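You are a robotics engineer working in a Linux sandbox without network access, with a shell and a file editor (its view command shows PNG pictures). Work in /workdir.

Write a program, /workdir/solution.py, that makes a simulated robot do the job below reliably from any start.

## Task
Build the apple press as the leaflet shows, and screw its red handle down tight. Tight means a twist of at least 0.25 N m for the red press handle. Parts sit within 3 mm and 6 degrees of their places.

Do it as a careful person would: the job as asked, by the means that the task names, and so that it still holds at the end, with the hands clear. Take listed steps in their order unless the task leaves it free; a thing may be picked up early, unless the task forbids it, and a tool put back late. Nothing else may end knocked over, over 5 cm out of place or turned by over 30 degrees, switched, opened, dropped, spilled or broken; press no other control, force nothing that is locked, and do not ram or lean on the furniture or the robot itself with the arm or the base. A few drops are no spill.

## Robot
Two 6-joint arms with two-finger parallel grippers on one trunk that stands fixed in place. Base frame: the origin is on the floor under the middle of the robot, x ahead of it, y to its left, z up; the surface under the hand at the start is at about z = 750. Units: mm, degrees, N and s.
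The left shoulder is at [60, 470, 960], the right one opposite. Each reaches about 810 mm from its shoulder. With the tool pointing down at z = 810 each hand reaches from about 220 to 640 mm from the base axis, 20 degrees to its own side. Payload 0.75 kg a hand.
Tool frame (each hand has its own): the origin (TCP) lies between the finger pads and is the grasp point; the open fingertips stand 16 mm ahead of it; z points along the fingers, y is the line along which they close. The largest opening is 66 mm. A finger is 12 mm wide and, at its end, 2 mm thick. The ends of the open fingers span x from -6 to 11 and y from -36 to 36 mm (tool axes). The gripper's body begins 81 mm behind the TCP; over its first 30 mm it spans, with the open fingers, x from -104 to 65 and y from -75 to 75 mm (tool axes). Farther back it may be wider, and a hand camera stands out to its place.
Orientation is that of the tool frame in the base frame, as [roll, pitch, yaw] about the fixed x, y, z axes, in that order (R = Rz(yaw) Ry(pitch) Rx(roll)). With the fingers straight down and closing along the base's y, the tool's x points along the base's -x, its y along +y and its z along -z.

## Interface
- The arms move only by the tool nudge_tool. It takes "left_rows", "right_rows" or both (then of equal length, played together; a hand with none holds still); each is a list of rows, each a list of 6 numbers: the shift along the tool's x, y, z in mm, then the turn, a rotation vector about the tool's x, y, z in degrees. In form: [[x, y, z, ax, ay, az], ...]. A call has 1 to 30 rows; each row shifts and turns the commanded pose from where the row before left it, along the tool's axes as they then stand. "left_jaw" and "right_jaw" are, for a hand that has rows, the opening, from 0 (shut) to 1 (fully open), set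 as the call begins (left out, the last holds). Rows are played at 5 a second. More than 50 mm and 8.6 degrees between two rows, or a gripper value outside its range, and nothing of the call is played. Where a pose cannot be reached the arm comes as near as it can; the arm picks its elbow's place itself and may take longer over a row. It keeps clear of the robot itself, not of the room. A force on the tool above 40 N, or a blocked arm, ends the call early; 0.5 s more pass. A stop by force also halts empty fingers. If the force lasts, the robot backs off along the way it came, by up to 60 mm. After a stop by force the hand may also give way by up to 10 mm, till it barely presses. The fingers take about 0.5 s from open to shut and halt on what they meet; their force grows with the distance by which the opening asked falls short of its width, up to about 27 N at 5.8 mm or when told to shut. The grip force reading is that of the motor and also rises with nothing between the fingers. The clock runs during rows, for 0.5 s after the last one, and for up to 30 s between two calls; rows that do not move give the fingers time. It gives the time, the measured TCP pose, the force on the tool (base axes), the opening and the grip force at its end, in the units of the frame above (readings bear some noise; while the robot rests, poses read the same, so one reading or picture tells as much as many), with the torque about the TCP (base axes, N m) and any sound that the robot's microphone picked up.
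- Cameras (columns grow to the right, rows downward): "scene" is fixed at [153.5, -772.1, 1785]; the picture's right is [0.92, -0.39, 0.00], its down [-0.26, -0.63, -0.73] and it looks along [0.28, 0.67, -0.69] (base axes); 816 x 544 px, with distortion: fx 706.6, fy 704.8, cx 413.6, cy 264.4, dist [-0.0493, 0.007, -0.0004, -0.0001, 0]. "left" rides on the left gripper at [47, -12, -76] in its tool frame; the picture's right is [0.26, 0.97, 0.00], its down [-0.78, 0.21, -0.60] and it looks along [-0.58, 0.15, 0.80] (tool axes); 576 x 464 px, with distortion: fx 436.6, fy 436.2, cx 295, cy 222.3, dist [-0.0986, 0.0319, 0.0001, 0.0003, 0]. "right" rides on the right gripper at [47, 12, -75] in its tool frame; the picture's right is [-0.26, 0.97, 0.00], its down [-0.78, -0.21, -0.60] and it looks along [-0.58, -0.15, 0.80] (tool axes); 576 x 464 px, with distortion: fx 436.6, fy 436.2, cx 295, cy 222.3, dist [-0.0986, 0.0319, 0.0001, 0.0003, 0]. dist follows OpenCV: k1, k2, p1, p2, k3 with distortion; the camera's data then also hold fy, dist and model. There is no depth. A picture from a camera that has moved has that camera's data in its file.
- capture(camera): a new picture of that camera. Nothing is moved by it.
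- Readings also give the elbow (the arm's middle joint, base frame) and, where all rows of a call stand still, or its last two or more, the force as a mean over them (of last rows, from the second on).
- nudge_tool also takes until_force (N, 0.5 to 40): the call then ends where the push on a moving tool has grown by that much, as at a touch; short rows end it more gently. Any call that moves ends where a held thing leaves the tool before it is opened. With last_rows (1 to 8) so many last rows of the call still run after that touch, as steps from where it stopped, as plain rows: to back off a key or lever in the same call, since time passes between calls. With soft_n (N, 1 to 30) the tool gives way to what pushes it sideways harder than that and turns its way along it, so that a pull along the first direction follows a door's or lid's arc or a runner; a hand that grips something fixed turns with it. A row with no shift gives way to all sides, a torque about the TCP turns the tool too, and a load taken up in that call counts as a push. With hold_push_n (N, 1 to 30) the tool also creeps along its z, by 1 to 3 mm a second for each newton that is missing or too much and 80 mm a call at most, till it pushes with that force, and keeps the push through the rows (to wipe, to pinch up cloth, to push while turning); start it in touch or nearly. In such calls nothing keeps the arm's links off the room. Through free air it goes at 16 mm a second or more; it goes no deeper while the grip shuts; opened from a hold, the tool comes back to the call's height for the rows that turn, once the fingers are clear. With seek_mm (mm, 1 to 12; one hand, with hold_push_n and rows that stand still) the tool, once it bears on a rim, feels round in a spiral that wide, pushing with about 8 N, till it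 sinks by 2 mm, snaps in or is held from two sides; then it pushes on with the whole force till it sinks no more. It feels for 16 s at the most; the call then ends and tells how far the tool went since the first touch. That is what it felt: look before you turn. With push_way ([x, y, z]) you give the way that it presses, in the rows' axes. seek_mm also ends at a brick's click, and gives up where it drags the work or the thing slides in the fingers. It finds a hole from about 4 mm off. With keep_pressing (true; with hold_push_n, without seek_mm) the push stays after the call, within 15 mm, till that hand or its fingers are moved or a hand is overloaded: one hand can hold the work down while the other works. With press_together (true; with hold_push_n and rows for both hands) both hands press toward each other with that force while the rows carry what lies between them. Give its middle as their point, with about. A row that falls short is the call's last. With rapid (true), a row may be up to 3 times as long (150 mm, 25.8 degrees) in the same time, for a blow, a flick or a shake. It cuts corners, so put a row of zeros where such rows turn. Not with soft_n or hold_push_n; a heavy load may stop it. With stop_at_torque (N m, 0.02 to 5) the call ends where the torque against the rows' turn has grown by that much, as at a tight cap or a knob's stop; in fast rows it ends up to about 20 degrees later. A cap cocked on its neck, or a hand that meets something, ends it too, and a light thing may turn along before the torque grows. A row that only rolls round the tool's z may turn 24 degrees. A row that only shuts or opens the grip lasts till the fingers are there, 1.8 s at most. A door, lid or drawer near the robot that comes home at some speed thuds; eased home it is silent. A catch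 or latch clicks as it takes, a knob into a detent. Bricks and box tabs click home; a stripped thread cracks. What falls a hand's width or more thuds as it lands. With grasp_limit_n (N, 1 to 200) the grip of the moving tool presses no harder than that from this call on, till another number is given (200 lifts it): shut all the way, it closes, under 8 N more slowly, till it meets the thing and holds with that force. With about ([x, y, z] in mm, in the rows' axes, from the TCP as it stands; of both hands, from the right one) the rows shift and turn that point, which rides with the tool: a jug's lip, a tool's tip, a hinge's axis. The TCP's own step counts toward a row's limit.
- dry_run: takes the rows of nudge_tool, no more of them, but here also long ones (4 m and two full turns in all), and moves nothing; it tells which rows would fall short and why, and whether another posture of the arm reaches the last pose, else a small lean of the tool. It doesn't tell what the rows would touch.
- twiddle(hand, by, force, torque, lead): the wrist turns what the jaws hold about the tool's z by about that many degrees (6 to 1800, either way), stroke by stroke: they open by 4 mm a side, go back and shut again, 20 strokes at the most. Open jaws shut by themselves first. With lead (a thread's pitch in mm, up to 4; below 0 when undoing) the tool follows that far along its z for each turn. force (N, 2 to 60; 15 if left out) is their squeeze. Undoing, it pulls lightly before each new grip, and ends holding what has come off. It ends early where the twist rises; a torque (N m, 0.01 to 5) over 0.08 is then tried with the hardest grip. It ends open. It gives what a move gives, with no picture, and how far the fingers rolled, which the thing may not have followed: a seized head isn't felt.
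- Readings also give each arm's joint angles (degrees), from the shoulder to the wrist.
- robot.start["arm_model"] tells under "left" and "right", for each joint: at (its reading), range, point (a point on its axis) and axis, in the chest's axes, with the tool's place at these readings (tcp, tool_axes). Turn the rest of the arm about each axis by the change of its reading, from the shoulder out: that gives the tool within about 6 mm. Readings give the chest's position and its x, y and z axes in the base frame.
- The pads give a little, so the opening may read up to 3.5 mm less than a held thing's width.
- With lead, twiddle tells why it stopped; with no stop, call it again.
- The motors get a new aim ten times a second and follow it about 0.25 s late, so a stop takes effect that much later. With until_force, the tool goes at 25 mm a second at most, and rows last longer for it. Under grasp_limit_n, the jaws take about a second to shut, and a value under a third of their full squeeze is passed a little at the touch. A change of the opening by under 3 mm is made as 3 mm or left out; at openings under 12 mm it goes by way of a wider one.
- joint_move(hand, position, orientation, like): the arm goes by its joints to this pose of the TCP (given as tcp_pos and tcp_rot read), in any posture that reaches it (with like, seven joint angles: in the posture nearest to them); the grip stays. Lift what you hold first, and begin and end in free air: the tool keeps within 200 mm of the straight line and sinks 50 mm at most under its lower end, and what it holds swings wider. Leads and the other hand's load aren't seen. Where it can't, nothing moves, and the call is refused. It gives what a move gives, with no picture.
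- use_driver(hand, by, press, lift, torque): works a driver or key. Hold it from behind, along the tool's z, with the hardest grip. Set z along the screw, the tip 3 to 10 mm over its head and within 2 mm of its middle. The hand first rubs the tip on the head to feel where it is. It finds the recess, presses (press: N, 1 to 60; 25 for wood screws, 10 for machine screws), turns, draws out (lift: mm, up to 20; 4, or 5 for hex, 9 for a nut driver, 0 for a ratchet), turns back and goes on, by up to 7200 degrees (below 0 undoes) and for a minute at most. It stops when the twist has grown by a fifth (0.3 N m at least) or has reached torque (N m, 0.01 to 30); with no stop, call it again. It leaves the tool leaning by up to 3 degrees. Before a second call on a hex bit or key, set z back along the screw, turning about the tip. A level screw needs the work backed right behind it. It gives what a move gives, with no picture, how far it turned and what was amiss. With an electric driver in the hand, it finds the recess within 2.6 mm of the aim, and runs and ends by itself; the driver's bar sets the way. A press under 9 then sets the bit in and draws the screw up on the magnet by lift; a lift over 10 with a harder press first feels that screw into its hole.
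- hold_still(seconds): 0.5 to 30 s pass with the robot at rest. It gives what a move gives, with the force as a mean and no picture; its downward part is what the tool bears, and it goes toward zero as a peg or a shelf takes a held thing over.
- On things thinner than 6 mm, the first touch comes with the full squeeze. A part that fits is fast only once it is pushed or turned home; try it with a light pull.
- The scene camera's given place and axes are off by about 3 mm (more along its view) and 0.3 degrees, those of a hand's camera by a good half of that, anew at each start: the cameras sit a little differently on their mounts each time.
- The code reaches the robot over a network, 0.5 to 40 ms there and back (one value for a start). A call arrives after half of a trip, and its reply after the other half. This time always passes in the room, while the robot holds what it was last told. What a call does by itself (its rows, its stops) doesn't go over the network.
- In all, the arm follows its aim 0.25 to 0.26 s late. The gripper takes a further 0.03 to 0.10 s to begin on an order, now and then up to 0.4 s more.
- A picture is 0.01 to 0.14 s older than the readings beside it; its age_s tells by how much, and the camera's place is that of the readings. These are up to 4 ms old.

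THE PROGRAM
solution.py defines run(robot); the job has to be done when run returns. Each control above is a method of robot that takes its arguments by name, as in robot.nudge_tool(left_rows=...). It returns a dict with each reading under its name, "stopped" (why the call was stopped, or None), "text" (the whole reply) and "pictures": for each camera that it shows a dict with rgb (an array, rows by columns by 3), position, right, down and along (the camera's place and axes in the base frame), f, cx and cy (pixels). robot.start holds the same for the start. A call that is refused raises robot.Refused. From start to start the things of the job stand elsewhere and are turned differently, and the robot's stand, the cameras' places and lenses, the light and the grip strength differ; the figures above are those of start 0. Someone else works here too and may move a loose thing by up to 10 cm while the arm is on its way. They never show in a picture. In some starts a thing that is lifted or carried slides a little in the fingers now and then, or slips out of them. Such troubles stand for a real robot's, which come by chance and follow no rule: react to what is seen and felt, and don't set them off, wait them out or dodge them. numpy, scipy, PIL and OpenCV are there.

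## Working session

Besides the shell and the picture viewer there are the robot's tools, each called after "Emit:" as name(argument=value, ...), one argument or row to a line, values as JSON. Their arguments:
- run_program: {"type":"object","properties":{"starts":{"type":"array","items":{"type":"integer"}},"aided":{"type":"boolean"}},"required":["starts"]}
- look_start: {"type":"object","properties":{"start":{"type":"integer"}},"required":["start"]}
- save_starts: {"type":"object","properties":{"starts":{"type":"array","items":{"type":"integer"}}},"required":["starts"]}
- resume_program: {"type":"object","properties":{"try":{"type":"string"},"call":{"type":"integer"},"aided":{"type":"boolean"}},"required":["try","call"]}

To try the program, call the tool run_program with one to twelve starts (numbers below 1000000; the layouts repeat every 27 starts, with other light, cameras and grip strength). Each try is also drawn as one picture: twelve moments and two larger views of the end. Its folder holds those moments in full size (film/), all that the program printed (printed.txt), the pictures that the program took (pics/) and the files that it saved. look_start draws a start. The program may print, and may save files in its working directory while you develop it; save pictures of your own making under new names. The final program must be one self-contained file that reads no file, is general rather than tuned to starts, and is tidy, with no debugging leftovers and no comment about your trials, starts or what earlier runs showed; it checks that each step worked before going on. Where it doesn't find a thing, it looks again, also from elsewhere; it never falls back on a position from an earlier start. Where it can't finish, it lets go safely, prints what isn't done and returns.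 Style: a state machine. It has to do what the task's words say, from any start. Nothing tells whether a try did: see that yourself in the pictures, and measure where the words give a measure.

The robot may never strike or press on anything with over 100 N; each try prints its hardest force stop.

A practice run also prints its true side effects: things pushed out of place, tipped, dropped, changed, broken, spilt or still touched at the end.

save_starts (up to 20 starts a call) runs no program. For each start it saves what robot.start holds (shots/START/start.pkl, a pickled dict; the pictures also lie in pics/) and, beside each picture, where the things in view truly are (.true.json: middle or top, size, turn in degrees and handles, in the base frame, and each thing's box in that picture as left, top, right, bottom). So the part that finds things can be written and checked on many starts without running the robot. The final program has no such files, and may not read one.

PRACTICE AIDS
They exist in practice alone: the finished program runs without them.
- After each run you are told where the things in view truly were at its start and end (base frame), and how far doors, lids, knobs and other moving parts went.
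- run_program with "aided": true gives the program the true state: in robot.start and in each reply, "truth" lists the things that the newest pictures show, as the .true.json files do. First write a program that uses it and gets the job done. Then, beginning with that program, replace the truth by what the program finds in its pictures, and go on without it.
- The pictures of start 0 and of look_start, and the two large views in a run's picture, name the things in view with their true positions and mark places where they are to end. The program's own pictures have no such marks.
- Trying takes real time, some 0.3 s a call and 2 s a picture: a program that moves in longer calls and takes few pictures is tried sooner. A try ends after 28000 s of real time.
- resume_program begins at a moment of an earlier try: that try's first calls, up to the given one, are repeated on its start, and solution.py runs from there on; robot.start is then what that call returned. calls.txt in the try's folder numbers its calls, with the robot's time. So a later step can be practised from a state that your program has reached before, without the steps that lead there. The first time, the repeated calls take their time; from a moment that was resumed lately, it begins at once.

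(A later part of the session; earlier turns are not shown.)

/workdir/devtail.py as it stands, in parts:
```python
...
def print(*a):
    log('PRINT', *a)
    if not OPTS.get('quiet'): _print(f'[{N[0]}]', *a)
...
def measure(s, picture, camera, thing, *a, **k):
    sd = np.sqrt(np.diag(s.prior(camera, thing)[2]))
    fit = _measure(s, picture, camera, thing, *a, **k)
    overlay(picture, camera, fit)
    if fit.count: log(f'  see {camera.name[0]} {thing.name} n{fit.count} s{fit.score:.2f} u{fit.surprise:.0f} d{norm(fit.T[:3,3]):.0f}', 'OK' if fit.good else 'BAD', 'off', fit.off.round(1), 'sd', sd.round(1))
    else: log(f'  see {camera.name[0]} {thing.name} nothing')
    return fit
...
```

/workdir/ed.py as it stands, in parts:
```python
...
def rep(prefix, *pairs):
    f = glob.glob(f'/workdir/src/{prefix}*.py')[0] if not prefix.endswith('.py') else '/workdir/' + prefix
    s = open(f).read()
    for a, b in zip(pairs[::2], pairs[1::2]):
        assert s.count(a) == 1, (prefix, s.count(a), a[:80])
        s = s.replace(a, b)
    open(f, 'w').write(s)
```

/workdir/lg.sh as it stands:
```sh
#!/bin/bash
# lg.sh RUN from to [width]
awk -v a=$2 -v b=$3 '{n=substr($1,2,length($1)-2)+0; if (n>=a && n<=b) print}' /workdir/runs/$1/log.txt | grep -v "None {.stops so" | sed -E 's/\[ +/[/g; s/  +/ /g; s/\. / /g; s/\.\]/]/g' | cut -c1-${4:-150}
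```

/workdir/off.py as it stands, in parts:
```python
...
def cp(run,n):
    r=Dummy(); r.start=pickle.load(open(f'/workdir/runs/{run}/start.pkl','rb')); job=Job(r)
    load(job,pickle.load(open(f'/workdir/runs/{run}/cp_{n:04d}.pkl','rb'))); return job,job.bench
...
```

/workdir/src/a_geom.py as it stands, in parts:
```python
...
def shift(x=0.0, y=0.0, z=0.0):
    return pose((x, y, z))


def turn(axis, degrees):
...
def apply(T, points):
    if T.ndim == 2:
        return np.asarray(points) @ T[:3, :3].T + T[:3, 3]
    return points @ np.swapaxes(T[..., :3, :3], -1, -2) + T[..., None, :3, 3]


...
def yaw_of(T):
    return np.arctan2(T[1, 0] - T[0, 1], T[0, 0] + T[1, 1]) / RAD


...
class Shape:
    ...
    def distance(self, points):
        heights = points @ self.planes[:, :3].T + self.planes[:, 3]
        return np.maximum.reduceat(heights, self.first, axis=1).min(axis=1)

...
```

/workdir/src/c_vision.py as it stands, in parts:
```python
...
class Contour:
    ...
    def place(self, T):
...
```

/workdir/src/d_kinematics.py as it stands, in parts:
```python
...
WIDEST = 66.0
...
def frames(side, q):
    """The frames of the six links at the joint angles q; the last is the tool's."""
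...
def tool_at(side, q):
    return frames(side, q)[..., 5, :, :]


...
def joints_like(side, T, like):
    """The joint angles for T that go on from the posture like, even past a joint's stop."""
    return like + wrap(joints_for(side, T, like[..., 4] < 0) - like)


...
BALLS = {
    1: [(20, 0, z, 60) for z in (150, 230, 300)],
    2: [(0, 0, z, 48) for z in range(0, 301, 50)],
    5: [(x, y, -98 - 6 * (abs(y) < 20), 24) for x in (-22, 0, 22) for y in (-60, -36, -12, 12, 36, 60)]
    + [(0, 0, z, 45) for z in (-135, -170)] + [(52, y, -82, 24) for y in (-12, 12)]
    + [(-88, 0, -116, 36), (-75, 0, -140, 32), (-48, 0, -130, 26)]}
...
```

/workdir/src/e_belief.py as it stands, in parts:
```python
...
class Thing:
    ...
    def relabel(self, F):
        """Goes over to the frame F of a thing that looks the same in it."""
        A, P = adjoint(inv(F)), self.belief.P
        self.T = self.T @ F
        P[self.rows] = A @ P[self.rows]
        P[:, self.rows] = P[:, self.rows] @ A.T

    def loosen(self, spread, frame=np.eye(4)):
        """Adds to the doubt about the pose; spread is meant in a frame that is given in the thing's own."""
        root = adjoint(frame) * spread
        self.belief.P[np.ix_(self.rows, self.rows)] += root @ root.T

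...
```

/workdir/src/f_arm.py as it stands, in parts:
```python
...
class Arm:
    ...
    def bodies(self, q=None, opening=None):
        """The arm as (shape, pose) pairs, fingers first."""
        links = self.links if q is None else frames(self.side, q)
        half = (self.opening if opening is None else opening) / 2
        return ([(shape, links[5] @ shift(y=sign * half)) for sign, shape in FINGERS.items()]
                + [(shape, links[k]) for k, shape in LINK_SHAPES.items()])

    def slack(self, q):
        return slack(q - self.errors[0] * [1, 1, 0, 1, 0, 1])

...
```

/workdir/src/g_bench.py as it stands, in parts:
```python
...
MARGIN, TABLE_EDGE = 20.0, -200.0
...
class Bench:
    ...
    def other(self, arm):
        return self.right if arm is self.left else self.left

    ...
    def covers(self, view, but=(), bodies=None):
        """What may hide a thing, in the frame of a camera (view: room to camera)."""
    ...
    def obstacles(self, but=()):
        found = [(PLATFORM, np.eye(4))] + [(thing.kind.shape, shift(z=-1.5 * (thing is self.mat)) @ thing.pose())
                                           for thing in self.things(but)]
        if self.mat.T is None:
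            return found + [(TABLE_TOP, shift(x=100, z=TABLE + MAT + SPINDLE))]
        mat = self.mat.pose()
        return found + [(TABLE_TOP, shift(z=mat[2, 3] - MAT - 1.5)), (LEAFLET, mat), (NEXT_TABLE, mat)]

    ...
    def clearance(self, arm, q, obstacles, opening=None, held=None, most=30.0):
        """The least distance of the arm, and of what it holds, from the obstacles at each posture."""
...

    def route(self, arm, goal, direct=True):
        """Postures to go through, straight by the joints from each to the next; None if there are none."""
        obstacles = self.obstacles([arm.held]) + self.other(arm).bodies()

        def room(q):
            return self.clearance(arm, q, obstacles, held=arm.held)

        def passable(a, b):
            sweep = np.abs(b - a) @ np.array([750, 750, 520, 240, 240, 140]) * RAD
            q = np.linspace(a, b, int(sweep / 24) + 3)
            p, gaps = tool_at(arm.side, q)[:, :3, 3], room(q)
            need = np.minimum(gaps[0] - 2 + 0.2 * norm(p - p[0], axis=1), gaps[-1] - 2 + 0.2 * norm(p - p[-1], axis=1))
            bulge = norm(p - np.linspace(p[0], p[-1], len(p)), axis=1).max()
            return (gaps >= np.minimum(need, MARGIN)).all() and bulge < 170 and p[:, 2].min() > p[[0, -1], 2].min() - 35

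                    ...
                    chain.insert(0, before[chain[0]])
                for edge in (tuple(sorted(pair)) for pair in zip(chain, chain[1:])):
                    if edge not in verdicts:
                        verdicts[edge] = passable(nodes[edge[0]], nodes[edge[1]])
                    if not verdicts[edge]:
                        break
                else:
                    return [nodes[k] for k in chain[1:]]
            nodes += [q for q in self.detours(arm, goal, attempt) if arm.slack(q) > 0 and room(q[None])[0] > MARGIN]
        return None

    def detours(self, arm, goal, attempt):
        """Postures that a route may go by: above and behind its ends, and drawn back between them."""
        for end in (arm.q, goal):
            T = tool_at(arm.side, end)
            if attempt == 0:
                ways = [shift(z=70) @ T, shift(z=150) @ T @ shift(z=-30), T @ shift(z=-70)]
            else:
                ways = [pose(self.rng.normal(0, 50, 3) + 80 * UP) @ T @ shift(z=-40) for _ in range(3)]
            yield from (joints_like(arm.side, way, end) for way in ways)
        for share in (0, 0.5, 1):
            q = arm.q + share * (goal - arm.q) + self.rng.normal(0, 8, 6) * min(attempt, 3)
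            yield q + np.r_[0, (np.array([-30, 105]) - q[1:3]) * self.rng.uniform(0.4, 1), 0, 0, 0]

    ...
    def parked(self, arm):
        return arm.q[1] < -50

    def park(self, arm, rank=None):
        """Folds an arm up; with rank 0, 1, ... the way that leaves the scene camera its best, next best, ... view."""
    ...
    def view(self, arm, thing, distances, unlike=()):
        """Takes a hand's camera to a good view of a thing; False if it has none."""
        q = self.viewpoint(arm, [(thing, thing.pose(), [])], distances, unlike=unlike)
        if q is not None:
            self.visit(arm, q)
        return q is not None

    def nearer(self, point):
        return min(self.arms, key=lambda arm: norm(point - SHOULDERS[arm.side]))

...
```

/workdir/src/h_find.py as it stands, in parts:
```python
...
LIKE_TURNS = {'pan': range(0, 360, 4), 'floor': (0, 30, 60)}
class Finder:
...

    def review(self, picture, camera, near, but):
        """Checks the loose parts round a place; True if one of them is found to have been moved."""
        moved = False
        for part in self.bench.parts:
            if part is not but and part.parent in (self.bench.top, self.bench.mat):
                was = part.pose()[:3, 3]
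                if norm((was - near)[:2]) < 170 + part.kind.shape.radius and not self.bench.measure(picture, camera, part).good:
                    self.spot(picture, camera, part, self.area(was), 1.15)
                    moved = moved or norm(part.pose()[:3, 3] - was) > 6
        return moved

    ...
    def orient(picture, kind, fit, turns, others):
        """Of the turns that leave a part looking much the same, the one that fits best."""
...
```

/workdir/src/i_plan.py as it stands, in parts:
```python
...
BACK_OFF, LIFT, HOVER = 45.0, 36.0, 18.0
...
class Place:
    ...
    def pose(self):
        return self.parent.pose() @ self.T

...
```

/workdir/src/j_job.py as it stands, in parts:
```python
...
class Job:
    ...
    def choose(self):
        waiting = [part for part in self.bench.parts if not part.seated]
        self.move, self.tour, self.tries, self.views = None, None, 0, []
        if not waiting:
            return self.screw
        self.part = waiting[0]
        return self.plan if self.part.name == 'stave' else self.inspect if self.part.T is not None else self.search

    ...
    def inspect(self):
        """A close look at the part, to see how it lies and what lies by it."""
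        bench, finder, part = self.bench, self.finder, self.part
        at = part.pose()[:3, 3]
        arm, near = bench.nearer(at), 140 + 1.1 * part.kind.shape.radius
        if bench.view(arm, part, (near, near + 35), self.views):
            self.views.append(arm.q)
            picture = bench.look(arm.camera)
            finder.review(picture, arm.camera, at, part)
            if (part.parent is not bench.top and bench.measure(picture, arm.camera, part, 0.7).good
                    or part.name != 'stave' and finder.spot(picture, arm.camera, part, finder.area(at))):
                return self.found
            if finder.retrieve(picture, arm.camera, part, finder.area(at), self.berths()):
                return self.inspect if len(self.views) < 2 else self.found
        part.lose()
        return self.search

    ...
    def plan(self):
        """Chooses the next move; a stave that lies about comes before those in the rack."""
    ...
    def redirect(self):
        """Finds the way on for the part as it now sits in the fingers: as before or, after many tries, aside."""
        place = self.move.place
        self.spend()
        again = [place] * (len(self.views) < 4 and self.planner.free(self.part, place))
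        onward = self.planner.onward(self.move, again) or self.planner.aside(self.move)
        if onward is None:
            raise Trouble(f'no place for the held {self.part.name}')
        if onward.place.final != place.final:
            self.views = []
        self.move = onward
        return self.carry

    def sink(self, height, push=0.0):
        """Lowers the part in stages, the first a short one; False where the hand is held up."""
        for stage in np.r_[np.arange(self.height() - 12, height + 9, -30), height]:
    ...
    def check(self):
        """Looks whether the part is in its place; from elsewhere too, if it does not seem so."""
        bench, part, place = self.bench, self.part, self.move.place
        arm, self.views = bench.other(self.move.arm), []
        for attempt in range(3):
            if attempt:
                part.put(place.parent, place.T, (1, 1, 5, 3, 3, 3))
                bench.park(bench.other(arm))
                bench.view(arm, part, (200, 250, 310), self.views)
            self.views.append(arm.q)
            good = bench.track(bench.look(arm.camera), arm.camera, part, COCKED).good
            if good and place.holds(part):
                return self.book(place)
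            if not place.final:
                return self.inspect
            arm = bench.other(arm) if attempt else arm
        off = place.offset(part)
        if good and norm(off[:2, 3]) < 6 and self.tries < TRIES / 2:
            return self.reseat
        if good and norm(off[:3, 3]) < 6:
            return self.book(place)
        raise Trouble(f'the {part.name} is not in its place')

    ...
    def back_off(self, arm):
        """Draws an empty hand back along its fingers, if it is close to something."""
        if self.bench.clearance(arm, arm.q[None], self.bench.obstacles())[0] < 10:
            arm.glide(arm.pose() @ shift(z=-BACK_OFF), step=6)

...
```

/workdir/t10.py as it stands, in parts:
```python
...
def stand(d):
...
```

```bash
cd /workdir && cat src/i_plan.py && ./lg.sh 024_start12 340 363 | cut -c1-130 | head -50
```

```text
# ---------------------------------------------------------------- choosing grasps

BACK_OFF, LIFT, HOVER = 45.0, 36.0, 18.0
ANGLES = np.arange(0, 360, 15.0)


class Place:
    """Where a part is to go: an upright frame in a parent, the turns about its axis that do as well,
    the heights above it at which the part must be in line, and how the part rests in the frame."""

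    def __init__(self, parent, T, spins, gates, rise=None, final=False, rest=np.eye(4)):
        self.parent, self.T, self.spins, self.gates, self.final = parent, T, np.array(spins), gates, final
        self.rise, self.rest = gates[0] + HOVER if rise is None else rise, rest

    def pose(self):
        return self.parent.pose() @ self.T

    def spun(self, degrees):
        spins = (self.spins - degrees) % 360
        return Place(self.parent, self.T @ turn('z', degrees), spins, self.gates, self.rise, self.final, self.rest)

    def offset(self, part):
        """A part's pose relative to the one that it is to have."""
        return inv(self.pose()) @ part.pose() @ inv(self.rest)

    def holds(self, part):
        off = self.offset(part)
        return norm(off[:2, 3]) < 4 and abs(off[2, 3]) < 3.2 and tilt_of(off) < 4


class Move:
    """One part taken by one arm to one place."""

    def __init__(self, arm, part, hold, opening, postures, place, merit):
        self.arm, self.part, self.opening = arm, part, opening
        self.grasp, self.width, self.drop = hold.T, hold.width, hold.drop * place.final
        self.pick_posture, self.place_posture = postures
        self.place, self.merit, self.stalls = place, merit, 0


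def approach_opening(width, tight):
    return width + 9 if tight else min(WIDEST, max(width + 20, 40))


def release_opening(width):
    return max(width + 4.5, 13.0)


class Planner:
    """Rates each way to hold a part, where it lies and where it goes, by reach and clearance."""

    def __init__(self, bench):
        self.bench = bench

    def rate(self, arm, part, holds, W, rise, angles, opening, dropping=False, astride=True):
        """Merits [angle, hold] of holding the part at the pose W, and the postures to do so.

        With astride, the open hand must also keep clear of the part itself.
        """
        obstacles = self.bench.obstacles([part])
        grasps = np.array([shift(z=hold.drop * dropping) @ hold.T for hold in holds])
        tools = (W @ turn('z', ANGLES)[:, None] @ grasps)[:, :, None]
        q = joints_for(arm.side, np.broadcast_to(tools, tools.shape[:2] + (2, 4, 4)), np.array([False, True]))
        ways = [tools @ shift(z=-s * BACK_OFF) for s in (0.2, 0.55, 1)] + [shift(z=s * rise) @ tools for s in (0.3, 0.65, 1)]
        path = np.stack([q] + [joints_like(arm.side, way, q) for way in ways], axis=3)
        room = arm.slack(path).min(axis=3)
        steady = np.abs(np.nan_to_num(path - q[..., None, :])).max(axis=(3, 4)) < 50
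        merits = np.where((room > 2) & steady & angles[:, None, None], np.minimum(room, 16) / 4, -np.inf)
        merits -= np.nan_to_num(np.abs(q[..., 3])) / 90
        best = merits.argmax(axis=2)[..., None]
        merits = np.take_along_axis(merits, best, 2)[..., 0]
        path = np.take_along_axis(path, best[..., None, None], 2)[:, :, 0]
        widths = np.array([hold.width for hold in holds])
        for width in set(widths):
            able = np.isfinite(merits) & (widths == width)
            if able.any():
                itself = self.bench.clearance(arm, path[able][:, :4].reshape(-1, 6), [(part.kind.shape, W)] * astride,
                                              opening(width), most=4)
                gaps = self.bench.clearance(arm, path[able].reshape(-1, 6), obstacles, opening(width), most=6)
                gaps = gaps.reshape(-1, 7).min(axis=1)
                fits = (gaps > 0.8) & (itself.reshape(-1, 4).min(axis=1) > 0.8)
                merits[able] += np.where(fits, 4 * np.log(np.maximum(gaps, 0.1) / 6) / 2, -np.inf)
        return merits, path[:, :, 0]

    def picks(self, arm, part, W, tight=False):
        return self.rate(arm, part, part.kind.holds, W, LIFT, ANGLES % part.kind.sides == 0,
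                         lambda width: approach_opening(width, tight)) + (tight,)

    def drops(self, arm, part, place):
        angles = np.isin(ANGLES, (place.spins[:, None] + ANGLES[ANGLES % part.kind.sides == 0]) % 360)
        return self.rate(arm, part, part.kind.holds, place.pose(), place.rise, angles, release_opening, place.final)

    def pair(self, arm, part, place, picks, drops):
        """The best move from ratings at both ends; None if no hold does for both."""
        spins = place.spins
        merits = np.array([picks[0] + np.roll(drops[0], -round(spin / 15), axis=0) for spin in spins])
        merits += [hold.merit for hold in part.kind.holds] + 0.3 * self.bench.rng.random(merits.shape)
        s, a, k = np.nonzero(np.isfinite(merits))
        if not len(s):
            return None
        grasps = turn('z', ANGLES[a]) @ np.array([hold.T for hold in part.kind.holds])[k]
        first, last = picks[1][a, k], drops[1][(a + np.round(spins[s] / 15).astype(int)) % len(ANGLES), k]
        halfway = tool_at(arm.side, (first + last) / 2) @ inv(grasps)
        tumble = np.arccos(np.clip(halfway[:, 2, 2], -1, 1)) / RAD
        merits = merits[s, a, k] - tumble * (0.015 + part.kind.kg / 3) - np.abs(first - last).max(axis=1) / 150
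        n = merits.argmax()
        hold = part.kind.holds[k[n]]._replace(T=grasps[n])
        return Move(arm, part, hold, approach_opening(hold.width, picks[2]), (first[n], last[n]),
                    place.spun(spins[s[n]]), merits[n] + 0.8)

    def towards(self, arm, part, holds, starts, place, tight=False):
        """The best move to a place by one of a few holds, which begin at the postures starts; None if none gets there."""
        laid = [hold._replace(T=place.rest @ hold.T) for hold in holds]
        if min(hold.T[2, 2] for hold in laid) > (-0.7 if tilt_of(place.rest) else 0.1):
            return None
        merits, postures = self.rate(arm, part, laid, place.pose(), place.rise, np.isin(ANGLES, place.spins),
                                     release_opening, place.final, False)
        merits += [hold.merit for hold in holds] - np.nan_to_num(np.abs(postures - starts).max(axis=2)) / 60
        a, k = np.unravel_index(merits.argmax(), merits.shape)
        if np.isfinite(merits[a, k]):
            return Move(arm, part, holds[k], approach_opening(holds[k].width, tight), (starts[k], postures[a, k]),
                        place.spun(ANGLES[a]), merits[a, k])
        return None

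    def onward(self, move, places):
        """How a move can go on to the first of these places that the part, as it now sits in the fingers, can reach."""
        hold = Hold(inv(move.part.T), move.width, 0.0, move.drop)
        moves = (self.towards(move.arm, move.part, [hold], move.arm.q[None], place) for place in places)
        return next(filter(None, moves), None)

    def aside(self, move):
        """How a held part can be put down out of the way."""
        return self.onward(move, itertools.chain(self.stages(move.part), self.layings(move.part)))

    def seats(self, part):
        """Where a part belongs in the press; for a stave, the free slots, the farthest first."""
        bench, height = self.bench, SEATS[part.name]
        if part.name == 'stave':
            slots = [Place(bench.floor, T, (0, 180), [98, 20], 104, True) for T in bench.vacant(bench.floor, part)]
            return sorted(slots, key=lambda slot: -norm((slot.pose()[:3, 3] - SHOULDERS['left'])[:2]))
        gates = [SPINDLE + 4 - height] + [COLLAR + 4 - height] * (part.name in ('pan', 'floor'))
        spins = ANGLES[ANGLES % {'pan': 360, 'floor': 90}.get(part.name, 15) == 0]
        if part.name == 'hoop':
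            return [Place(bench.floor, shift(z=height - SEATS['floor']), spins, gates + [21], final=True)]
        spout = turn('z', 180 + wrap(yaw_of(bench.stand.T), 90) - yaw_of(bench.stand.T))
        return [Place(bench.stand, shift(z=height) @ spout, spins, gates, final=True)]

    def holes(self, stave):
        return [Place(self.bench.rack, T, (0, 180), [RACK + 4]) for T in self.bench.vacant(self.bench.rack, stave)]

    def spots(self, part, margin, rest=np.eye(4)):
        """The places on the mat that leave a part, resting like this, a margin all round."""
        bench = self.bench
        corners = apply(rest, part.kind.shape.corners) * [1, 1, 0]
        corners = corners[ConvexHull(corners[:, :2]).vertices]
        edge = bench.mat.kind.shape.corners.max(axis=0) - 0.6 * corners[:, 1].max() - 3 - margin
        spots = np.array([shift(x, y) for x in np.arange(-edge[0], edge[0], 15) for y in np.arange(-edge[1], edge[1], 15)])
        others = [(thing.kind.shape, thing.pose()) for thing in bench.things([part, bench.mat])] + [(PLATFORM, np.eye(4))]
        points = np.vstack([corners * share + z * UP for share in (1, 0.5) for z in (6, 42)])
        free = np.array([bench.gaps(apply(bench.mat.pose() @ spots @ turn('z', spin), points), np.zeros(len(points)), others, margin + 1)
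                         for spin in (ANGLES if np.ptp(norm(corners, axis=1)) > 5 else [0])]) > margin
        free = np.broadcast_to(free, (len(ANGLES), len(spots))).T
        return [Place(bench.mat, T, ANGLES[spins], [5.0], rest=rest) for T, spins in zip(spots, free) if spins.mean() > 0.45]

    @staticmethod
    def apart(places, cost, gap, count):
        """The cheapest of these places that lie a gap from each other."""
        at = np.array([place.pose()[:3, 3] for place in places]).reshape(-1, 3)
        return [places[k] for k in distinct(at, -np.array([cost(point) for point in at]), count, gap, len(at))]

    def stages(self, part):
        """Places where a part can be stood to be taken up anew, the handiest for both hands first."""
        bench = self.bench
        places = self.holes(part) if part.name == 'stave' else self.spots(part, 12)
        if part in (bench.hoop, bench.piston):
            places += [Place(bench.rack, shift(0, y, RACK), ANGLES, [5.0]) for y in (67.5, 22.5, -22.5)]
        places = [place for place in places if place.parent is bench.mat or self.free(part, place)]
        return self.apart(places, lambda point: max(norm(point - at) for at in SHOULDERS.values()), 40, 6)

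    def free(self, part, place):
        """Whether no loose thing lies in a part's way down to a place."""
        loose = [(other.kind.shape, other.pose()) for other in self.bench.parts
                 if other is not part and other.T is not None and not other.seated]
        skin = apply(place.pose() @ np.array([shift(z=z) for z in (0, 8, 20, 40)]) @ place.rest, part.kind.skin)
        return bool(self.bench.gaps(skin, np.zeros(len(part.kind.skin)), loose).min() > 2)

    def layings(self, part):
        """Places, the nearest first, where a part can be laid down and then be taken in a hold that stands it up."""
        kind, at = part.kind, part.pose()[:3, 3]
        for place in self.apart(self.spots(part, 20, kind.toppled[0]) if kind.spare else [], lambda point: norm(point - at), 60, 24):
            holds = [hold._replace(T=place.rest @ turn('z', a) @ hold.T) for hold in kind.spare
                     for a in range(0, 360, max(kind.sides, 90)) if hold.T[2, 2] < -0.42]
            merits = self.rate(self.bench.nearer(place.pose()[:3, 3]), part, [hold for hold in holds if hold.T[2, 2] < -0.5],
                               place.pose(), LIFT, np.isin(ANGLES, place.spins[::2]), lambda width: width + 20, astride=False)[0]
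            spins = ANGLES[merits.max(axis=1) > 0.8]
            for rest, a in itertools.product(kind.toppled, range(0, 360, kind.sides)) if len(spins) else ():
                yield Place(place.parent, place.T, spins, place.gates, rest=rest @ turn('z', a))

    def plan(self, parts):
        """The next move towards getting one of these like parts to a seat, the first if it can be; None if there is none."""
        fitter, seats = self.bench.left, self.seats(parts[0])
        seat = next((seat for seat in seats if self.free(parts[0], seat)), seats[0])
        if tilt_of(parts[0].pose()) > 50:
            return self.rescue(parts[0], seats)
        parts = sorted(parts, key=lambda part: norm(part.pose()[:3, 3] - SHOULDERS['left']))
        drops = self.drops(fitter, parts[0], seat)
        moves = []
        for tight in (False, True):
            moves += [self.pair(fitter, part, seat, self.picks(fitter, part, part.pose(), tight), drops) for part in parts[:3]]
            moves = [move for move in moves if move]
            if any(move.merit > 2.5 for move in moves):
                return max(moves, key=lambda move: move.merit)
        for move in self.relays(parts[-1], seat, drops):
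            moves.append(move)
            if max(move.merit for move in moves) > 3 - len(moves) / 2:
                break
        return max(moves, key=lambda move: move.merit) if moves else self.rescue(parts[0], seats)

    def relays(self, part, seat, drops):
        """Moves that put a part down where the left hand can take it to its seat."""
        fitter = self.bench.left
        for tight, arm in itertools.product((False, True), self.bench.arms[::-1]):
            picks = self.picks(arm, part, part.pose(), tight)
            for stage in self.stages(part) if np.isfinite(picks[0]).any() else ():
                there = self.drops(arm, part, stage)
                for spins in stage.spins[::3, None] if part is self.bench.pan else [stage.spins]:
                    stage.spins = spins
                    first = self.pair(arm, part, stage, picks, there)
                    then = first and self.pair(fitter, part, seat, self.picks(fitter, part, first.place.pose()), drops)
                    if then:
                        first.merit = min(first.merit, then.merit) - 2.5
                        yield first

    def rescue(self, part, seats):
        """A move for a part that lies awkwardly: to stand it up or, failing that, to lay it down in the open."""
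        bench, kind = self.bench, part.kind
        holds, grasps = list(kind.holds) + kind.spare, []
        for F, arm, tight in itertools.product([np.eye(4)] + END_FOR_END.get(part.name, []), bench.arms, (False, True)):
            merits, postures = self.rate(arm, part, holds, part.pose() @ F, LIFT, ANGLES % kind.sides == 0,
                                         lambda width: approach_opening(width, tight))
            merits += 0.5 * bench.rng.random(merits.shape) - tight
            best = [(a, k) for k, a in enumerate(merits.argmax(axis=0)) if np.isfinite(merits[a, k])]
            if best:
                grasps.append((F, arm, tight, [holds[k]._replace(T=turn('z', ANGLES[a]) @ holds[k].T, merit=merits[a, k])
                                               for a, k in best], np.array([postures[at] for at in best])))
        for places in itertools.chain([seats + self.stages(part)], zip(self.layings(part))) if grasps else ():
            moves = [(self.towards(arm, part, chosen, starts, place, tight), F) for F, arm, tight, chosen, starts in grasps
                     for place in places if arm is bench.left or not place.final]
            move, F = max([found for found in moves if found[0]], key=lambda found: found[0].merit, default=(None, None))
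            if move:
                part.relabel(F)
                return move
        return None
[340] see l pan n381 s0.91 u6 d287 OK off [0.1 -0.4 0.2 0.3 -0.1 -0.3] sd [0.6 0.6 0.7 0.3 0.3 0.2]
[340] see l floor n484 s0.79 u1 d283 OK off [-0.3 -0.2 0.6 -0.1 0.1 -0 ] sd [0.4 0.4 0.9 0.4 0.4 0.3]
[340] see l stand n115 s0.68 u8 d318 OK off [0.2 -1.3 -0.7 -0.5 0 -0.1] sd [0.5 0.5 0.7 0.3 0.3 0.2]
[340] found l stave n134 s0.93 [571.1 -18.2 761.4] yaw 112.5 tilt 89.9
[340] == inspect seated 2 t 506.0
[341] swing r [45 37 74 18 37 66] miss [-0 0 -0.2 -0.5 0.2 -0.1] w66.0
[342] swing r [46 40 71 17 37 67] miss [-0.1 0 -0.1 0 0.1 -0.1] w66.0
[343] swing r [46 43 68 17 36 67] miss [0 0 -0 0 0.2 -0 ] w66.0
[344] swing r [46 46 65 17 36 68] miss [-0 0 -0.2 -0.1 0.1 -0 ] w66.0
[345] swing r [47 49 62 17 36 68] miss [0 -0.2 0.5 0.1 -0.6 -0.3] w66.0
[347] see r hoop n76 s0.98 u8 d159 OK off [0.8 -1.3 -0.6 -0.2 -0.1 0 ] sd [0.6 0.5 0.7 0.2 0.3 2.4]
[347] see r piston nothing
[347] see r stave n102 s0.86 u8 d209 OK off [1.6 0.8 -1.4 0.2 0.1 0 ] sd [0.9 0.6 0.7 0.3 0.4 3 ]
[347] == found seated 2 t 514.9
[347] == plan seated 2 t 514.9
[347] move left stave at [571 -20 760] w20 lean 74 merit 1.5 final True rest 0 to [484 229 790] [-39 63 41 -9 62 32] [-4 39 101 -8
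[347] == approach seated 2 t 514.9
[348] swing r [46 45 65 17 35 68] miss [0.2 -0.3 -0.1 0.2 0.1 0.1] w66.0
[349] swing r [46 41 69 17 35 68] miss [0 0.1 -0.3 -0.1 0.1 0.3] w66.0
[350] swing r [30 -55 145 17 35 68] miss [-0.1 0.3 0.3 -0.1 -0.4 0.3] w66.0
[350] PRINT approach: no free way for the left arm
[350] == recover seated 2 t 520.3
[350] == inspect seated 2 t 520.3
[351] swing r [45 41 70 19 33 71] miss [0 -0.3 0.3 0.3 -0.3 0.2] w66.0
[352] swing r [46 45 67 19 33 71] miss [-0.1 0.1 -0.1 0.2 0.5 0 ] w66.0
[353] swing r [46 49 63 19 33 72] miss [0.2 -0 0 -0.3 -0.2 0.2] w66.0
[355] see r hoop n81 s0.96 u2 d161 OK off [0.4 -0.4 -0.3 -0.1 -0 -0 ] sd [0.5 0.4 0.6 0.2 0.3 2.4]
[355] see r piston nothing
[355] see r stave n131 s0.90 u1 d208 OK off [0 0.2 0 0 0 -0.1] sd [0.6 0.5 0.3 0.3 0.3 3 ]
[355] == found seated 2 t 530.8
[355] == plan seated 2 t 530.8
[355] move left stave at [571 -20 760] w20 lean 74 merit 1.6 final True rest 0 to [484 229 790] [-39 63 41 -9 62 32] [-4 39 101 -8
[355] == approach seated 2 t 530.8
[356] swing r [46 45 66 18 33 72] miss [-0.1 -0 -0.6 0.4 0.4 -0.5] w66.0
[357] swing r [30 -55 145 18 33 72] miss [0.2 0.3 0.3 -0.2 0 0.1] w66.0
[357] PRINT approach: no free way for the left arm
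[357] == recover seated 2 t 535.4
[357] == inspect seated 2 t 535.4
[358] swing r [45 43 72 23 20 96] miss [-0.1 -0.1 -0.1 0.6 0.2 -0.6] w66.0
[359] swing r [46 47 70 23 19 97] miss [0 -0 0 -0.5 0 0.5] w66.0
[361] see r hoop n76 s0.97 u1 d176 OK off [-0.1 -0 -0.3 0 0.3 -0 ] sd [0.5 0.4 0.6 0.3 0.3 2.4]
[361] see r piston nothing
[361] see r stave n131 s0.90 u2 d204 OK off [-0.4 0.2 0.2 -0.2 0.1 0 ] sd [0.6 0.4 0.3 0.2 0.3 3 ]
[361] == found seated 2 t 545.2
[361] == plan seated 2 t 545.2
[361] move left stave at [571 -20 760] w20 lean 74 merit 1.4 final True rest 0 to [484 229 790] [-39 63 41 -9 62 32] [-4 39 101 -8
[361] == approach seated 2 t 545.2
[362] swing r [45 43 72 22 19 97] miss [-0.2 -0.3 -0.1 1.3 0.1 -1.2] w66.0
[363] swing r [30 -55 145 22 19 97] miss [0.1 0.5 0.2 -0.4 -0.3 0.8] w66.0
[363] PRINT approach: no free way for the left arm
```

```bash
cd /workdir && ./lg.sh 024_start26 190 231 | cut -c1-130 | grep -v swing
```

```text
[190] glide l miss [1.4 1.2 1 ] [0.1 -0.2 0.2] F [1 0 -3] w18.7
[190] == carry seated 2 t 294.5
[190] follow l stave n10 from [420 -25 896] to [579 101 996] zmax 996 xmin 437
[191] FORCED DROP stave [499 9 822]
[192] PRINT carry: forced drop
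[192] == recover seated 2 t 297.2
[192] == persist seated 2 t 297.2
[193] jaws l 0.0 -> 0.0
[194] glide l miss [-0.5 0.3 0.1] [-0.1 -0.4 -0.1] F [6 -6 0] w0.0
[194] == search seated 2 t 300.7
[196] jaws l 66.0 -> 65.9
[198] see l pan n229 s0.89 u1 d324 OK off [-0.2 -0.4 -0.1 -0.1 -0.1 0 ] sd [0.7 0.7 0.8 0.3 0.3 0.2]
[198] see l floor n442 s0.80 u2 d320 OK off [0.2 -0.3 0 0 -0.3 0.3] sd [0.4 0.4 0.7 0.3 0.3 0.3]
[198] see l rack n72 s0.69 u1 d339 OK off [-0 0.3 0.2 -0.1 0 -0 ] sd [0.6 0.4 0.8 0.3 0.3 0.2]
[198] see l stand n78 s0.72 u7 d351 OK off [0.7 -1.1 -1 -0.3 -0.3 0.2] sd [0.5 0.6 0.7 0.3 0.2 0.2]
[198] found l stave n119 s0.92 [578.1 16.3 771.1] yaw 94.2 tilt 89.6
[198] == inspect seated 2 t 304.5
[198] == search seated 2 t 304.5
[202] found s stave n46 s0.81 [780.2 -199.6 760.7] yaw 146.8 tilt 62.6
[202] == inspect seated 2 t 312.4
[206] see r stave n126 s0.20 u5 d242 BAD off [-1 0.8 8.9 0.5 0.1 -2.4] sd [1.6 1.6 4.7 0.7 0.5 4.9]
[206] == search seated 2 t 318.7
[214] see l pan n355 s0.89 u3 d264 OK off [-0.3 -0.6 0.4 0 -0.1 0.2] sd [0.6 0.6 0.7 0.3 0.3 0.2]
[214] see l floor n545 s0.78 u2 d260 OK off [0.1 -0.6 0.6 -0.1 -0.2 0 ] sd [0.3 0.4 0.5 0.3 0.3 0.2]
[214] see l rack n135 s0.94 u2 d460 OK off [-0.1 0.5 0.6 0.2 0.2 -0.1] sd [0.5 0.7 0.9 0.3 0.3 0.2]
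[214] see l stand n110 s0.78 u12 d292 OK off [-1.5 -0.8 -0.4 -0.3 0.8 0 ] sd [0.6 0.4 0.5 0.2 0.3 0.2]
[214] found l stave n113 s0.67 [424.7 -185.8 862 ] yaw 174.8 tilt 89.9
[214] == inspect seated 2 t 332.4
[219] see r rack n152 s0.76 u27 d262 OK off [-3 1.4 0.4 -0.5 0.2 -0.6] sd [0.7 0.9 1 0.3 0.3 0.2]
[219] see r hoop n97 s1.00 u2 d317 OK off [-0.6 -0.2 0.2 -0.1 -0.2 0 ] sd [0.7 0.5 0.7 0.3 0.3 2.4]
[219] see r piston n161 s0.89 u7 d355 OK off [-2.7 2.1 1.7 -0.1 -0 4.9] sd [1.4 2.5 0.8 0.3 0.3 8 ]
[219] see r stave n126 s0.19 u22 d206 BAD off [2.4 -0.4 0.3 -1.1 -0.6 1.7] sd [0.6 1.1 2.1 0.5 0.3 3 ]
[219] == search seated 2 t 342.3
[223] see l pan n216 s0.91 u1 d261 OK off [0 -0.2 -0.4 -0 -0.1 0.1] sd [0.5 0.5 0.6 0.3 0.3 0.2]
[223] see l floor n334 s0.79 u1 d258 OK off [0.1 -0.1 0.1 0.1 -0.2 0 ] sd [0.4 0.3 0.5 0.3 0.3 0.2]
[223] see l rack n77 s0.68 u19 d313 OK off [-0.3 -1 0.8 0.2 0.4 -0 ] sd [0.5 0.3 0.7 0.2 0.3 0.2]
[227] see l pan n128 s0.95 u1 d279 OK off [-0.4 -0 0.1 -0 0.2 0 ] sd [0.7 0.5 0.7 0.3 0.3 0.2]
[227] see l floor n206 s0.79 u3 d276 OK off [-0.2 -0 0.1 0 0.2 0.2] sd [0.4 0.3 0.6 0.3 0.3 0.2]
[227] found l stave n131 s0.92 [638.9 80.1 773.2] yaw 177.5 tilt 89.9
[227] == inspect seated 2 t 352.4
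[229] see l pan n127 s0.95 u1 d280 OK off [0 -0.2 0.1 -0.1 0.2 0 ] sd [0.3 0.2 0.6 0.3 0.3 0.2]
[229] see l floor n206 s0.79 u3 d276 OK off [-0.1 -0.1 0.2 0 0.2 0.1] sd [0.3 0.2 0.6 0.3 0.3 0.2]
[229] see l hoop n112 s0.97 u7 d307 OK off [0.2 0.7 -0.1 -0 0 0.4] sd [0.5 0.3 0.7 0.3 0.3 2.4]
[229] see l stave n131 s0.92 u1 d314 OK off [-0 -0.1 -0.1 0.2 -0 0.1] sd [0.5 1.1 0.4 0.9 0.5 4.3]
[229] == found seated 2 t 354.7
[229] == plan seated 2 t 354.7
[229] move left stave at [363 -26 763] w20 lean 32 merit 4.2 final True rest 0 to [580 99 796] [-68 44 67 34 61 -82] [-37 41 64 5 
[229] == approach seated 2 t 354.7
```

```bash
cd /workdir && cat off.py && ls runs/024_start12 | grep cp_ | tr '\n' ' ' && cat > t40.py <<'E'
from off import *
job,b=cp('024_start12',363)
job.part=[p for p in b.staves if p.parent is b.mat][0]
m=job.planner.plan([job.part]); arm=m.arm
hover = joints_like(arm.side, job.part.pose() @ m.grasp @ shift(z=-BACK_OFF), m.pick_posture)
print(m.pick_posture, hover, arm.q, tool_at('left',hover)[:3,3], tool_at('left',hover)[:3,2])
for sh,T in b.obstacles():
    g=b.clearance(arm,hover[None],[(sh,T)],m.opening)[0]
    if g<25: print(T[:3,3],g)
import time;t=time.time()
print(b.route(arm,hover), time.time()-t)
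for q in b.detours(arm,hover,0): print(q, arm.slack(q), b.clearance(arm,q[None],b.obstacles()))
E
python3 t40.py
```

```text
"""offline: job,b=cp(RUN,N) loads a checkpoint; the robot is a dummy"""
import glob,pickle,sys,io
for f in sorted(glob.glob('/workdir/src/*.py')): exec(compile(open(f).read(),f,'exec'))
OPTS={}; exec(compile(open('/workdir/devtail.py').read(),'devtail','exec'))
LOGF=sys.stdout; print=_print
import os; os.makedirs('/tmp/off',exist_ok=True); os.chdir('/tmp/off')
class Dummy:
    class Refused(Exception): pass
def cp(run,n):
    r=Dummy(); r.start=pickle.load(open(f'/workdir/runs/{run}/start.pkl','rb')); job=Job(r)
    load(job,pickle.load(open(f'/workdir/runs/{run}/cp_{n:04d}.pkl','rb'))); return job,job.bench
def pic(run,n,b=None):
    d='/workdir/runs/'+run; fs=sorted(glob.glob(d+'/pics/*.png'),key=lambda f:int(os.path.basename(f).split('_')[0])); caps=[int(l.split()[0]) for l in open(d+'/calls.txt') if 'capture' in l]
    f=dict(zip(caps[::-1],fs[::-1]))[n]; name=f[:-4].split('_')[-1]; data=dict(pickle.load(open(d+'/start.pkl','rb'))['pictures'][name],rgb=cv2.imread(f)[...,::-1])
    p=Picture(data); p.name=name
    if b: p.cast=b.casts[name]
    return p
def setq(arm,q): arm.read=np.array(q,float)-(arm.q-arm.read); arm.causes=arm.causes_at(arm.read); arm.correct(np.zeros(24))
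cp_0044.pkl cp_0060.pkl cp_0064.pkl cp_0099.pkl cp_0117.pkl cp_0121.pkl cp_0248.pkl cp_0250.pkl cp_0253.pkl cp_0256.pkl cp_0262.pkl cp_0301.pkl cp_0317.pkl cp_0321.pkl cp_0336.pkl cp_0340.pkl cp_0350.pkl cp_0357.pkl Traceback (most recent call last):
  File "/workdir/t40.py", line 2, in <module>
    job,b=cp('024_start12',363)
          ~~^^^^^^^^^^^^^^^^^^^
  File "/workdir/off.py", line 11, in cp
    load(job,pickle.load(open(f'/workdir/runs/{run}/cp_{n:04d}.pkl','rb'))); return job,job.bench
                         ~~~~^^^^^^^^^^^^^^^^^^^^^^^^^^^^^^^^^^^^^^^^^^^^
FileNotFoundError: [Errno 2] No such file or directory: '/workdir/runs/024_start12/cp_0363.pkl'
```

```bash
cd /workdir && sed -i 's/,363)/,357)/' t40.py && python3 t40.py
```

```text
[-38.51  63.43  40.58  -8.67  62.09  32.14] [-37.91  56.2   46.49  -8.73  63.48  32.56] [-26.6   37.43  53.48 -15.04 107.44   1.92] [535.31  65.42 818.96] [ 0.11 -0.26 -0.96]
[483.98 176.55 755.83] 16.496555488531982
[483.75 175.92 786.71] 22.37205476204076
None 1.515514850616455
[-26.6   40.39  34.66 -17.1  122.69  -2.91] 3.3103987123985945 [30.]
[-25.81    nan    nan    nan    nan    nan] -90.0 [30.]
[-24.8   nan   nan   nan   nan   nan] -90.0 [30.]
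[-37.91  52.95  39.3   -8.13  73.82  30.92] 15.298529433747788 [19.09]
[-37.5   nan   nan   nan   nan   nan] -90.0 [30.]
[-36.94  47.35  50.45  -8.65  68.46  32.79] 23.38313085345885 [2.53]
[-26.6  -18.96  96.56 -15.04 107.44   1.92] 18.557390677850478 [30.]
[-32.25   3.34  81.12 -11.88  85.46  17.24] 40.53642711438215 [30.]
[-37.91 -10.03  91.45  -8.73  63.48  32.56] 57.48453644908618 [30.]
```

```bash
cd /workdir && cat ed.py && sed -n 55,85p src/e_belief.py && cat > e1.py <<'E'
from ed import rep
rep('g', '''    def route(self, arm, goal, direct=True):''', '''    def route(self, arm, goal, margin, direct):''',
'''np.minimum(need, MARGIN)).all()''', '''np.minimum(need, margin)).all()''',
'''room(q[None])[0] > MARGIN]''', '''room(q[None])[0] > margin]''',
'''            yield from (joints_like(arm.side, way, end) for way in ways)
''', '''            yield from (joints_like(arm.side, way, end) for way in ways)
            yield end - [0, 16, 0, 0, 0, 0] + self.rng.normal(0, 3, 6) * min(attempt, 3)
''',
'''        for attempt in range(3):
            route = self.route(arm, goal, direct=not attempt)
            if route is None and not self.parked(other) and not other.held:
                self.park(other)
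                route = self.route(arm, goal)
''', '''        for attempt, margin in enumerate(MARGIN * np.array([1, 1, 0.7, 0.45])):
            route = self.route(arm, goal, margin, not attempt)
            if route is None and not self.parked(other) and not other.held:
                self.park(other)
                route = self.route(arm, goal, margin, True)
''')
rep('h', '''    def review(self, picture''', '''    def confirm(self, picture, camera, part):
        """Whether a part is seen where it is believed to be; of the turns that look much alike, the best is taken."""
        bench = self.bench
        fit = bench.measure(picture, camera, part, 0.7)
        if fit.good:
            best = self.orient(picture, part.kind, fit, LIKE_TURNS.get(part.name, ()), bench.covers(inv(camera.pose()), [part]))
            turned = yaw_of(inv(fit.T) @ best.T)
            if abs(turned) > 15:
                part.relabel(turn('z', turned))
                part.loosen((0, 0, 0, 0, 0, 4))
                fit = bench.measure(picture, camera, part, 0.7)
        return fit.good

    def review(self, picture''')
rep('j', '''        arm, near = bench.nearer(at), 140 + 1.1 * part.kind.shape.radius
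        if bench.view(arm, part, (near, near + 35), self.views):
            self.views.append(arm.q)
''', '''        near = 140 + 1.1 * part.kind.shape.radius + np.array([0, 35])
        ways = itertools.product((near, near + 90), (bench.nearer(at), bench.other(bench.nearer(at))))
        arm = next((arm for distances, arm in ways if bench.view(arm, part, distances, self.views)), None)
        if arm:
            self.views.append(arm.q)
''', '''bench.measure(picture, arm.camera, part, 0.7).good
''', '''finder.confirm(picture, arm.camera, part)
''',
'''        self.move, self.tour, self.tries, self.views = None, None, 0, []
''', '''        self.move, self.tour, self.tries, self.views, self.planner.shunned = None, None, 0, [], []
''',
'''        self.views = []
        for arm in bench.arms:
            self.back_off(arm)
''', '''        self.views = []
        if self.move:
            self.planner.shunned.append(self.move.pick_posture)
        for arm in bench.arms:
            self.back_off(arm)
''')
rep('i', '''        self.bench = bench

    def rate''', '''        self.bench, self.shunned = bench, []

    def rate''',
'''        merits -= np.nan_to_num(np.abs(q[..., 3])) / 90
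''', '''        merits -= np.nan_to_num(np.abs(q[..., 3])) / 90
        for posture in self.shunned:
            merits -= 1.5 * (np.abs(q - posture).max(axis=-1) < 12)
''',
'''- np.abs(first - last).max(axis=1) / 150
''', '''- np.abs(first - last).max(axis=1) / 150
        merits -= 1.5 * (first[:, 4] * last[:, 4] < 0)
''',
'''    """Rates each way to hold a part, where it lies and where it goes, by reach and clearance."""
''', '''    """Rates each way to hold a part, where it lies and where it goes, by reach and clearance.

    Postures in which a move has just failed are shunned.
    """
''')
E
PYTHONPATH=/workdir python3 e1.py && sed -i 's/b.route(arm,hover)/b.route(arm,hover,20,True), b.route(arm,hover,14,True)/' t40.py && python3 t40.py | head -5
```

```text
import glob
def rep(prefix, *pairs):
    f = glob.glob(f'/workdir/src/{prefix}*.py')[0] if not prefix.endswith('.py') else '/workdir/' + prefix
    s = open(f).read()
    for a, b in zip(pairs[::2], pairs[1::2]):
        assert s.count(a) == 1, (prefix, s.count(a), a[:80])
        s = s.replace(a, b)
    open(f, 'w').write(s)
    def lose(self):
        """Forgets the pose, but for the place where the thing was last believed to be."""
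        self.near = self.pose()[:3, 3]
        self.parent = self.T = None

    def relabel(self, F):
        """Goes over to the frame F of a thing that looks the same in it."""
        A, P = adjoint(inv(F)), self.belief.P
        self.T = self.T @ F
        P[self.rows] = A @ P[self.rows]
        P[:, self.rows] = P[:, self.rows] @ A.T

    def loosen(self, spread, frame=np.eye(4)):
        """Adds to the doubt about the pose; spread is meant in a frame that is given in the thing's own."""
        root = adjoint(frame) * spread
        self.belief.P[np.ix_(self.rows, self.rows)] += root @ root.T

    def pose(self):
        return self.T if self.parent is None else self.parent.pose() @ self.T

    def sensitivity(self):
        if self.parent is None:
            H = np.zeros((6, len(self.belief.P)))
        else:
            H = adjoint(inv(self.T)) @ self.parent.sensitivity()
        H[:, self.rows] += np.eye(6)
        return H

    def correct(self, change):
        if self.T is not None:
            self.T = self.T @ small(change)
[-38.51  63.43  40.58  -8.67  62.09  32.14] [-37.91  56.2   46.49  -8.73  63.48  32.56] [-26.6   37.43  53.48 -15.04 107.44   1.92] [535.31  65.42 818.96] [ 0.11 -0.26 -0.96]
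[483.98 176.55 755.83] 16.496555488531982
[483.75 175.92 786.71] 22.37205476204076
None None 4.6852686405181885
[-26.6   40.39  34.66 -17.1  122.69  -2.91] 3.3103987123985945 [30.]
```

```bash
cd /workdir && cat >> t40.py <<'E'
obs=b.obstacles()+b.other(arm).bodies()
print('opening',arm.opening)
for a,c in ((arm.q,hover),(hover-[0,16,0,0,0,0],hover),(arm.q,hover-[0,16,0,0,0,0])):
    q=np.linspace(a,c,14); print(b.clearance(arm,q,obs).round(0)); print(b.clearance(arm,q,obs,m.opening).round(0))
print(m.opening, b.clearance(arm, hover[None], b.obstacles(), WIDEST))
E
python3 t40.py | tail -8; grep -n "^BALLS" -A12 src/d_kinematics.py
```

```text
opening 66.0
[ 30.  30.  23.  12.  11.  14.  14.  11.  -2. -13. -13.  -9.   4.  16.]
[ 30.  26.  15.   5.   2.   2.   5.   9.  -2. -13. -13.  -9.   4.  16.]
[30. 30. 30. 30. 30. 30. 23. 23. 23. 16.  8. -1.  4. 16.]
[30. 30. 30. 30. 30. 30. 23. 23. 23. 16.  8. -1.  4. 16.]
[30. 30. 30. 24. 20. 20. 28. 30. 30. 30. 30. 30. 30. 30.]
[30. 30. 23. 20. 20. 20. 23. 30. 30. 30. 30. 30. 30. 30.]
29 [16.5]
106:BALLS = {
107-    1: [(20, 0, z, 60) for z in (150, 230, 300)],
108-    2: [(0, 0, z, 48) for z in range(0, 301, 50)],
109-    5: [(x, y, -98 - 6 * (abs(y) < 20), 24) for x in (-22, 0, 22) for y in (-60, -36, -12, 12, 36, 60)]
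110-    + [(0, 0, z, 45) for z in (-135, -170)] + [(52, y, -82, 24) for y in (-12, 12)]
111-    + [(-88, 0, -116, 36), (-75, 0, -140, 32), (-48, 0, -130, 26)]}
112-MOUNTS = {'left': small([47.0, -12.4, -75.3, -31.16, -23.98, 72.39]),
113-          'right': small([47.3, 12.3, -74.9, -25.69, -33.39, 100.77])}
```

```bash
cd /workdir && cat >> t40.py <<'E'
up=joints_like('left',shift(z=70)@tool_at('left',hover),hover)
for a,c in ((up,hover),(arm.q,up)):
    q=np.linspace(a,c,14); print(b.clearance(arm,q,obs).round(0))
print(b.route(arm,hover,9,True))
for k in range(3):
    job.planner.shunned.append(m.pick_posture); m=job.planner.plan([job.part]); print(m.arm.side,m.merit,m.pick_posture,m.place.final)
E
python3 t40.py | tail -6
```

```text
[19. 19. 20. 18. 14. 11.  7.  4.  0. -3.  0.  6. 11. 16.]
[30. 30. 29. 19. 11.  9. 11. 15. 21. 26. 24. 19. 12. 19.]
None
left -0.033794081801860276 [-38.51  63.43  40.58  -8.67  62.09  32.14] True
left -2.352687462052184 [ -38.51   63.43   40.58  171.33  -62.09 -147.86] True
left -1.7236106514394418 [-38.51  63.43  40.58  -8.67  62.09  32.14] True
```

```bash
cd /workdir && cat >> t40.py <<'E'
q=np.linspace(up,hover,14)
for sh,T in obs:
    g=b.clearance(arm,q,[(sh,T)])
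    if g.min()<15: print(T[:3,3],g.round(0), sh.corners.max(axis=0))
print(tool_at('left',q)[::3,:3,3]); L=frames('left',q[9]); 
for k,bs in BALLS.items():
    for x in bs:
        p=apply(L[k],np.array(x[:3],float)); d=b.stand.kind.shape.distance(apply(inv(b.stand.pose()),p[None]))[0]-x[3]
        if d<15: print(k,x,p,d)
E
python3 t40.py | tail -9
```

```text
left -1.7236106514394418 [-38.51  63.43  40.58  -8.67  62.09  32.14] True
[483.98 176.55 755.83] [19. 19. 20. 18. 14. 11.  7.  4.  0. -3.  0.  6. 11. 16.] [ 81.   81.  170.6]
[[535.31  65.42 888.96]
 [536.    64.75 872.76]
 [536.28  64.48 856.57]
 [536.14  64.62 840.41]
 [535.59  65.15 824.31]]
5 (52, -12, -82, 24) [497.23 127.18 904.78] -3.49068759135109
5 (52, 12, -82, 24) [519.41 136.36 904.8 ] -1.5373017760379497
```

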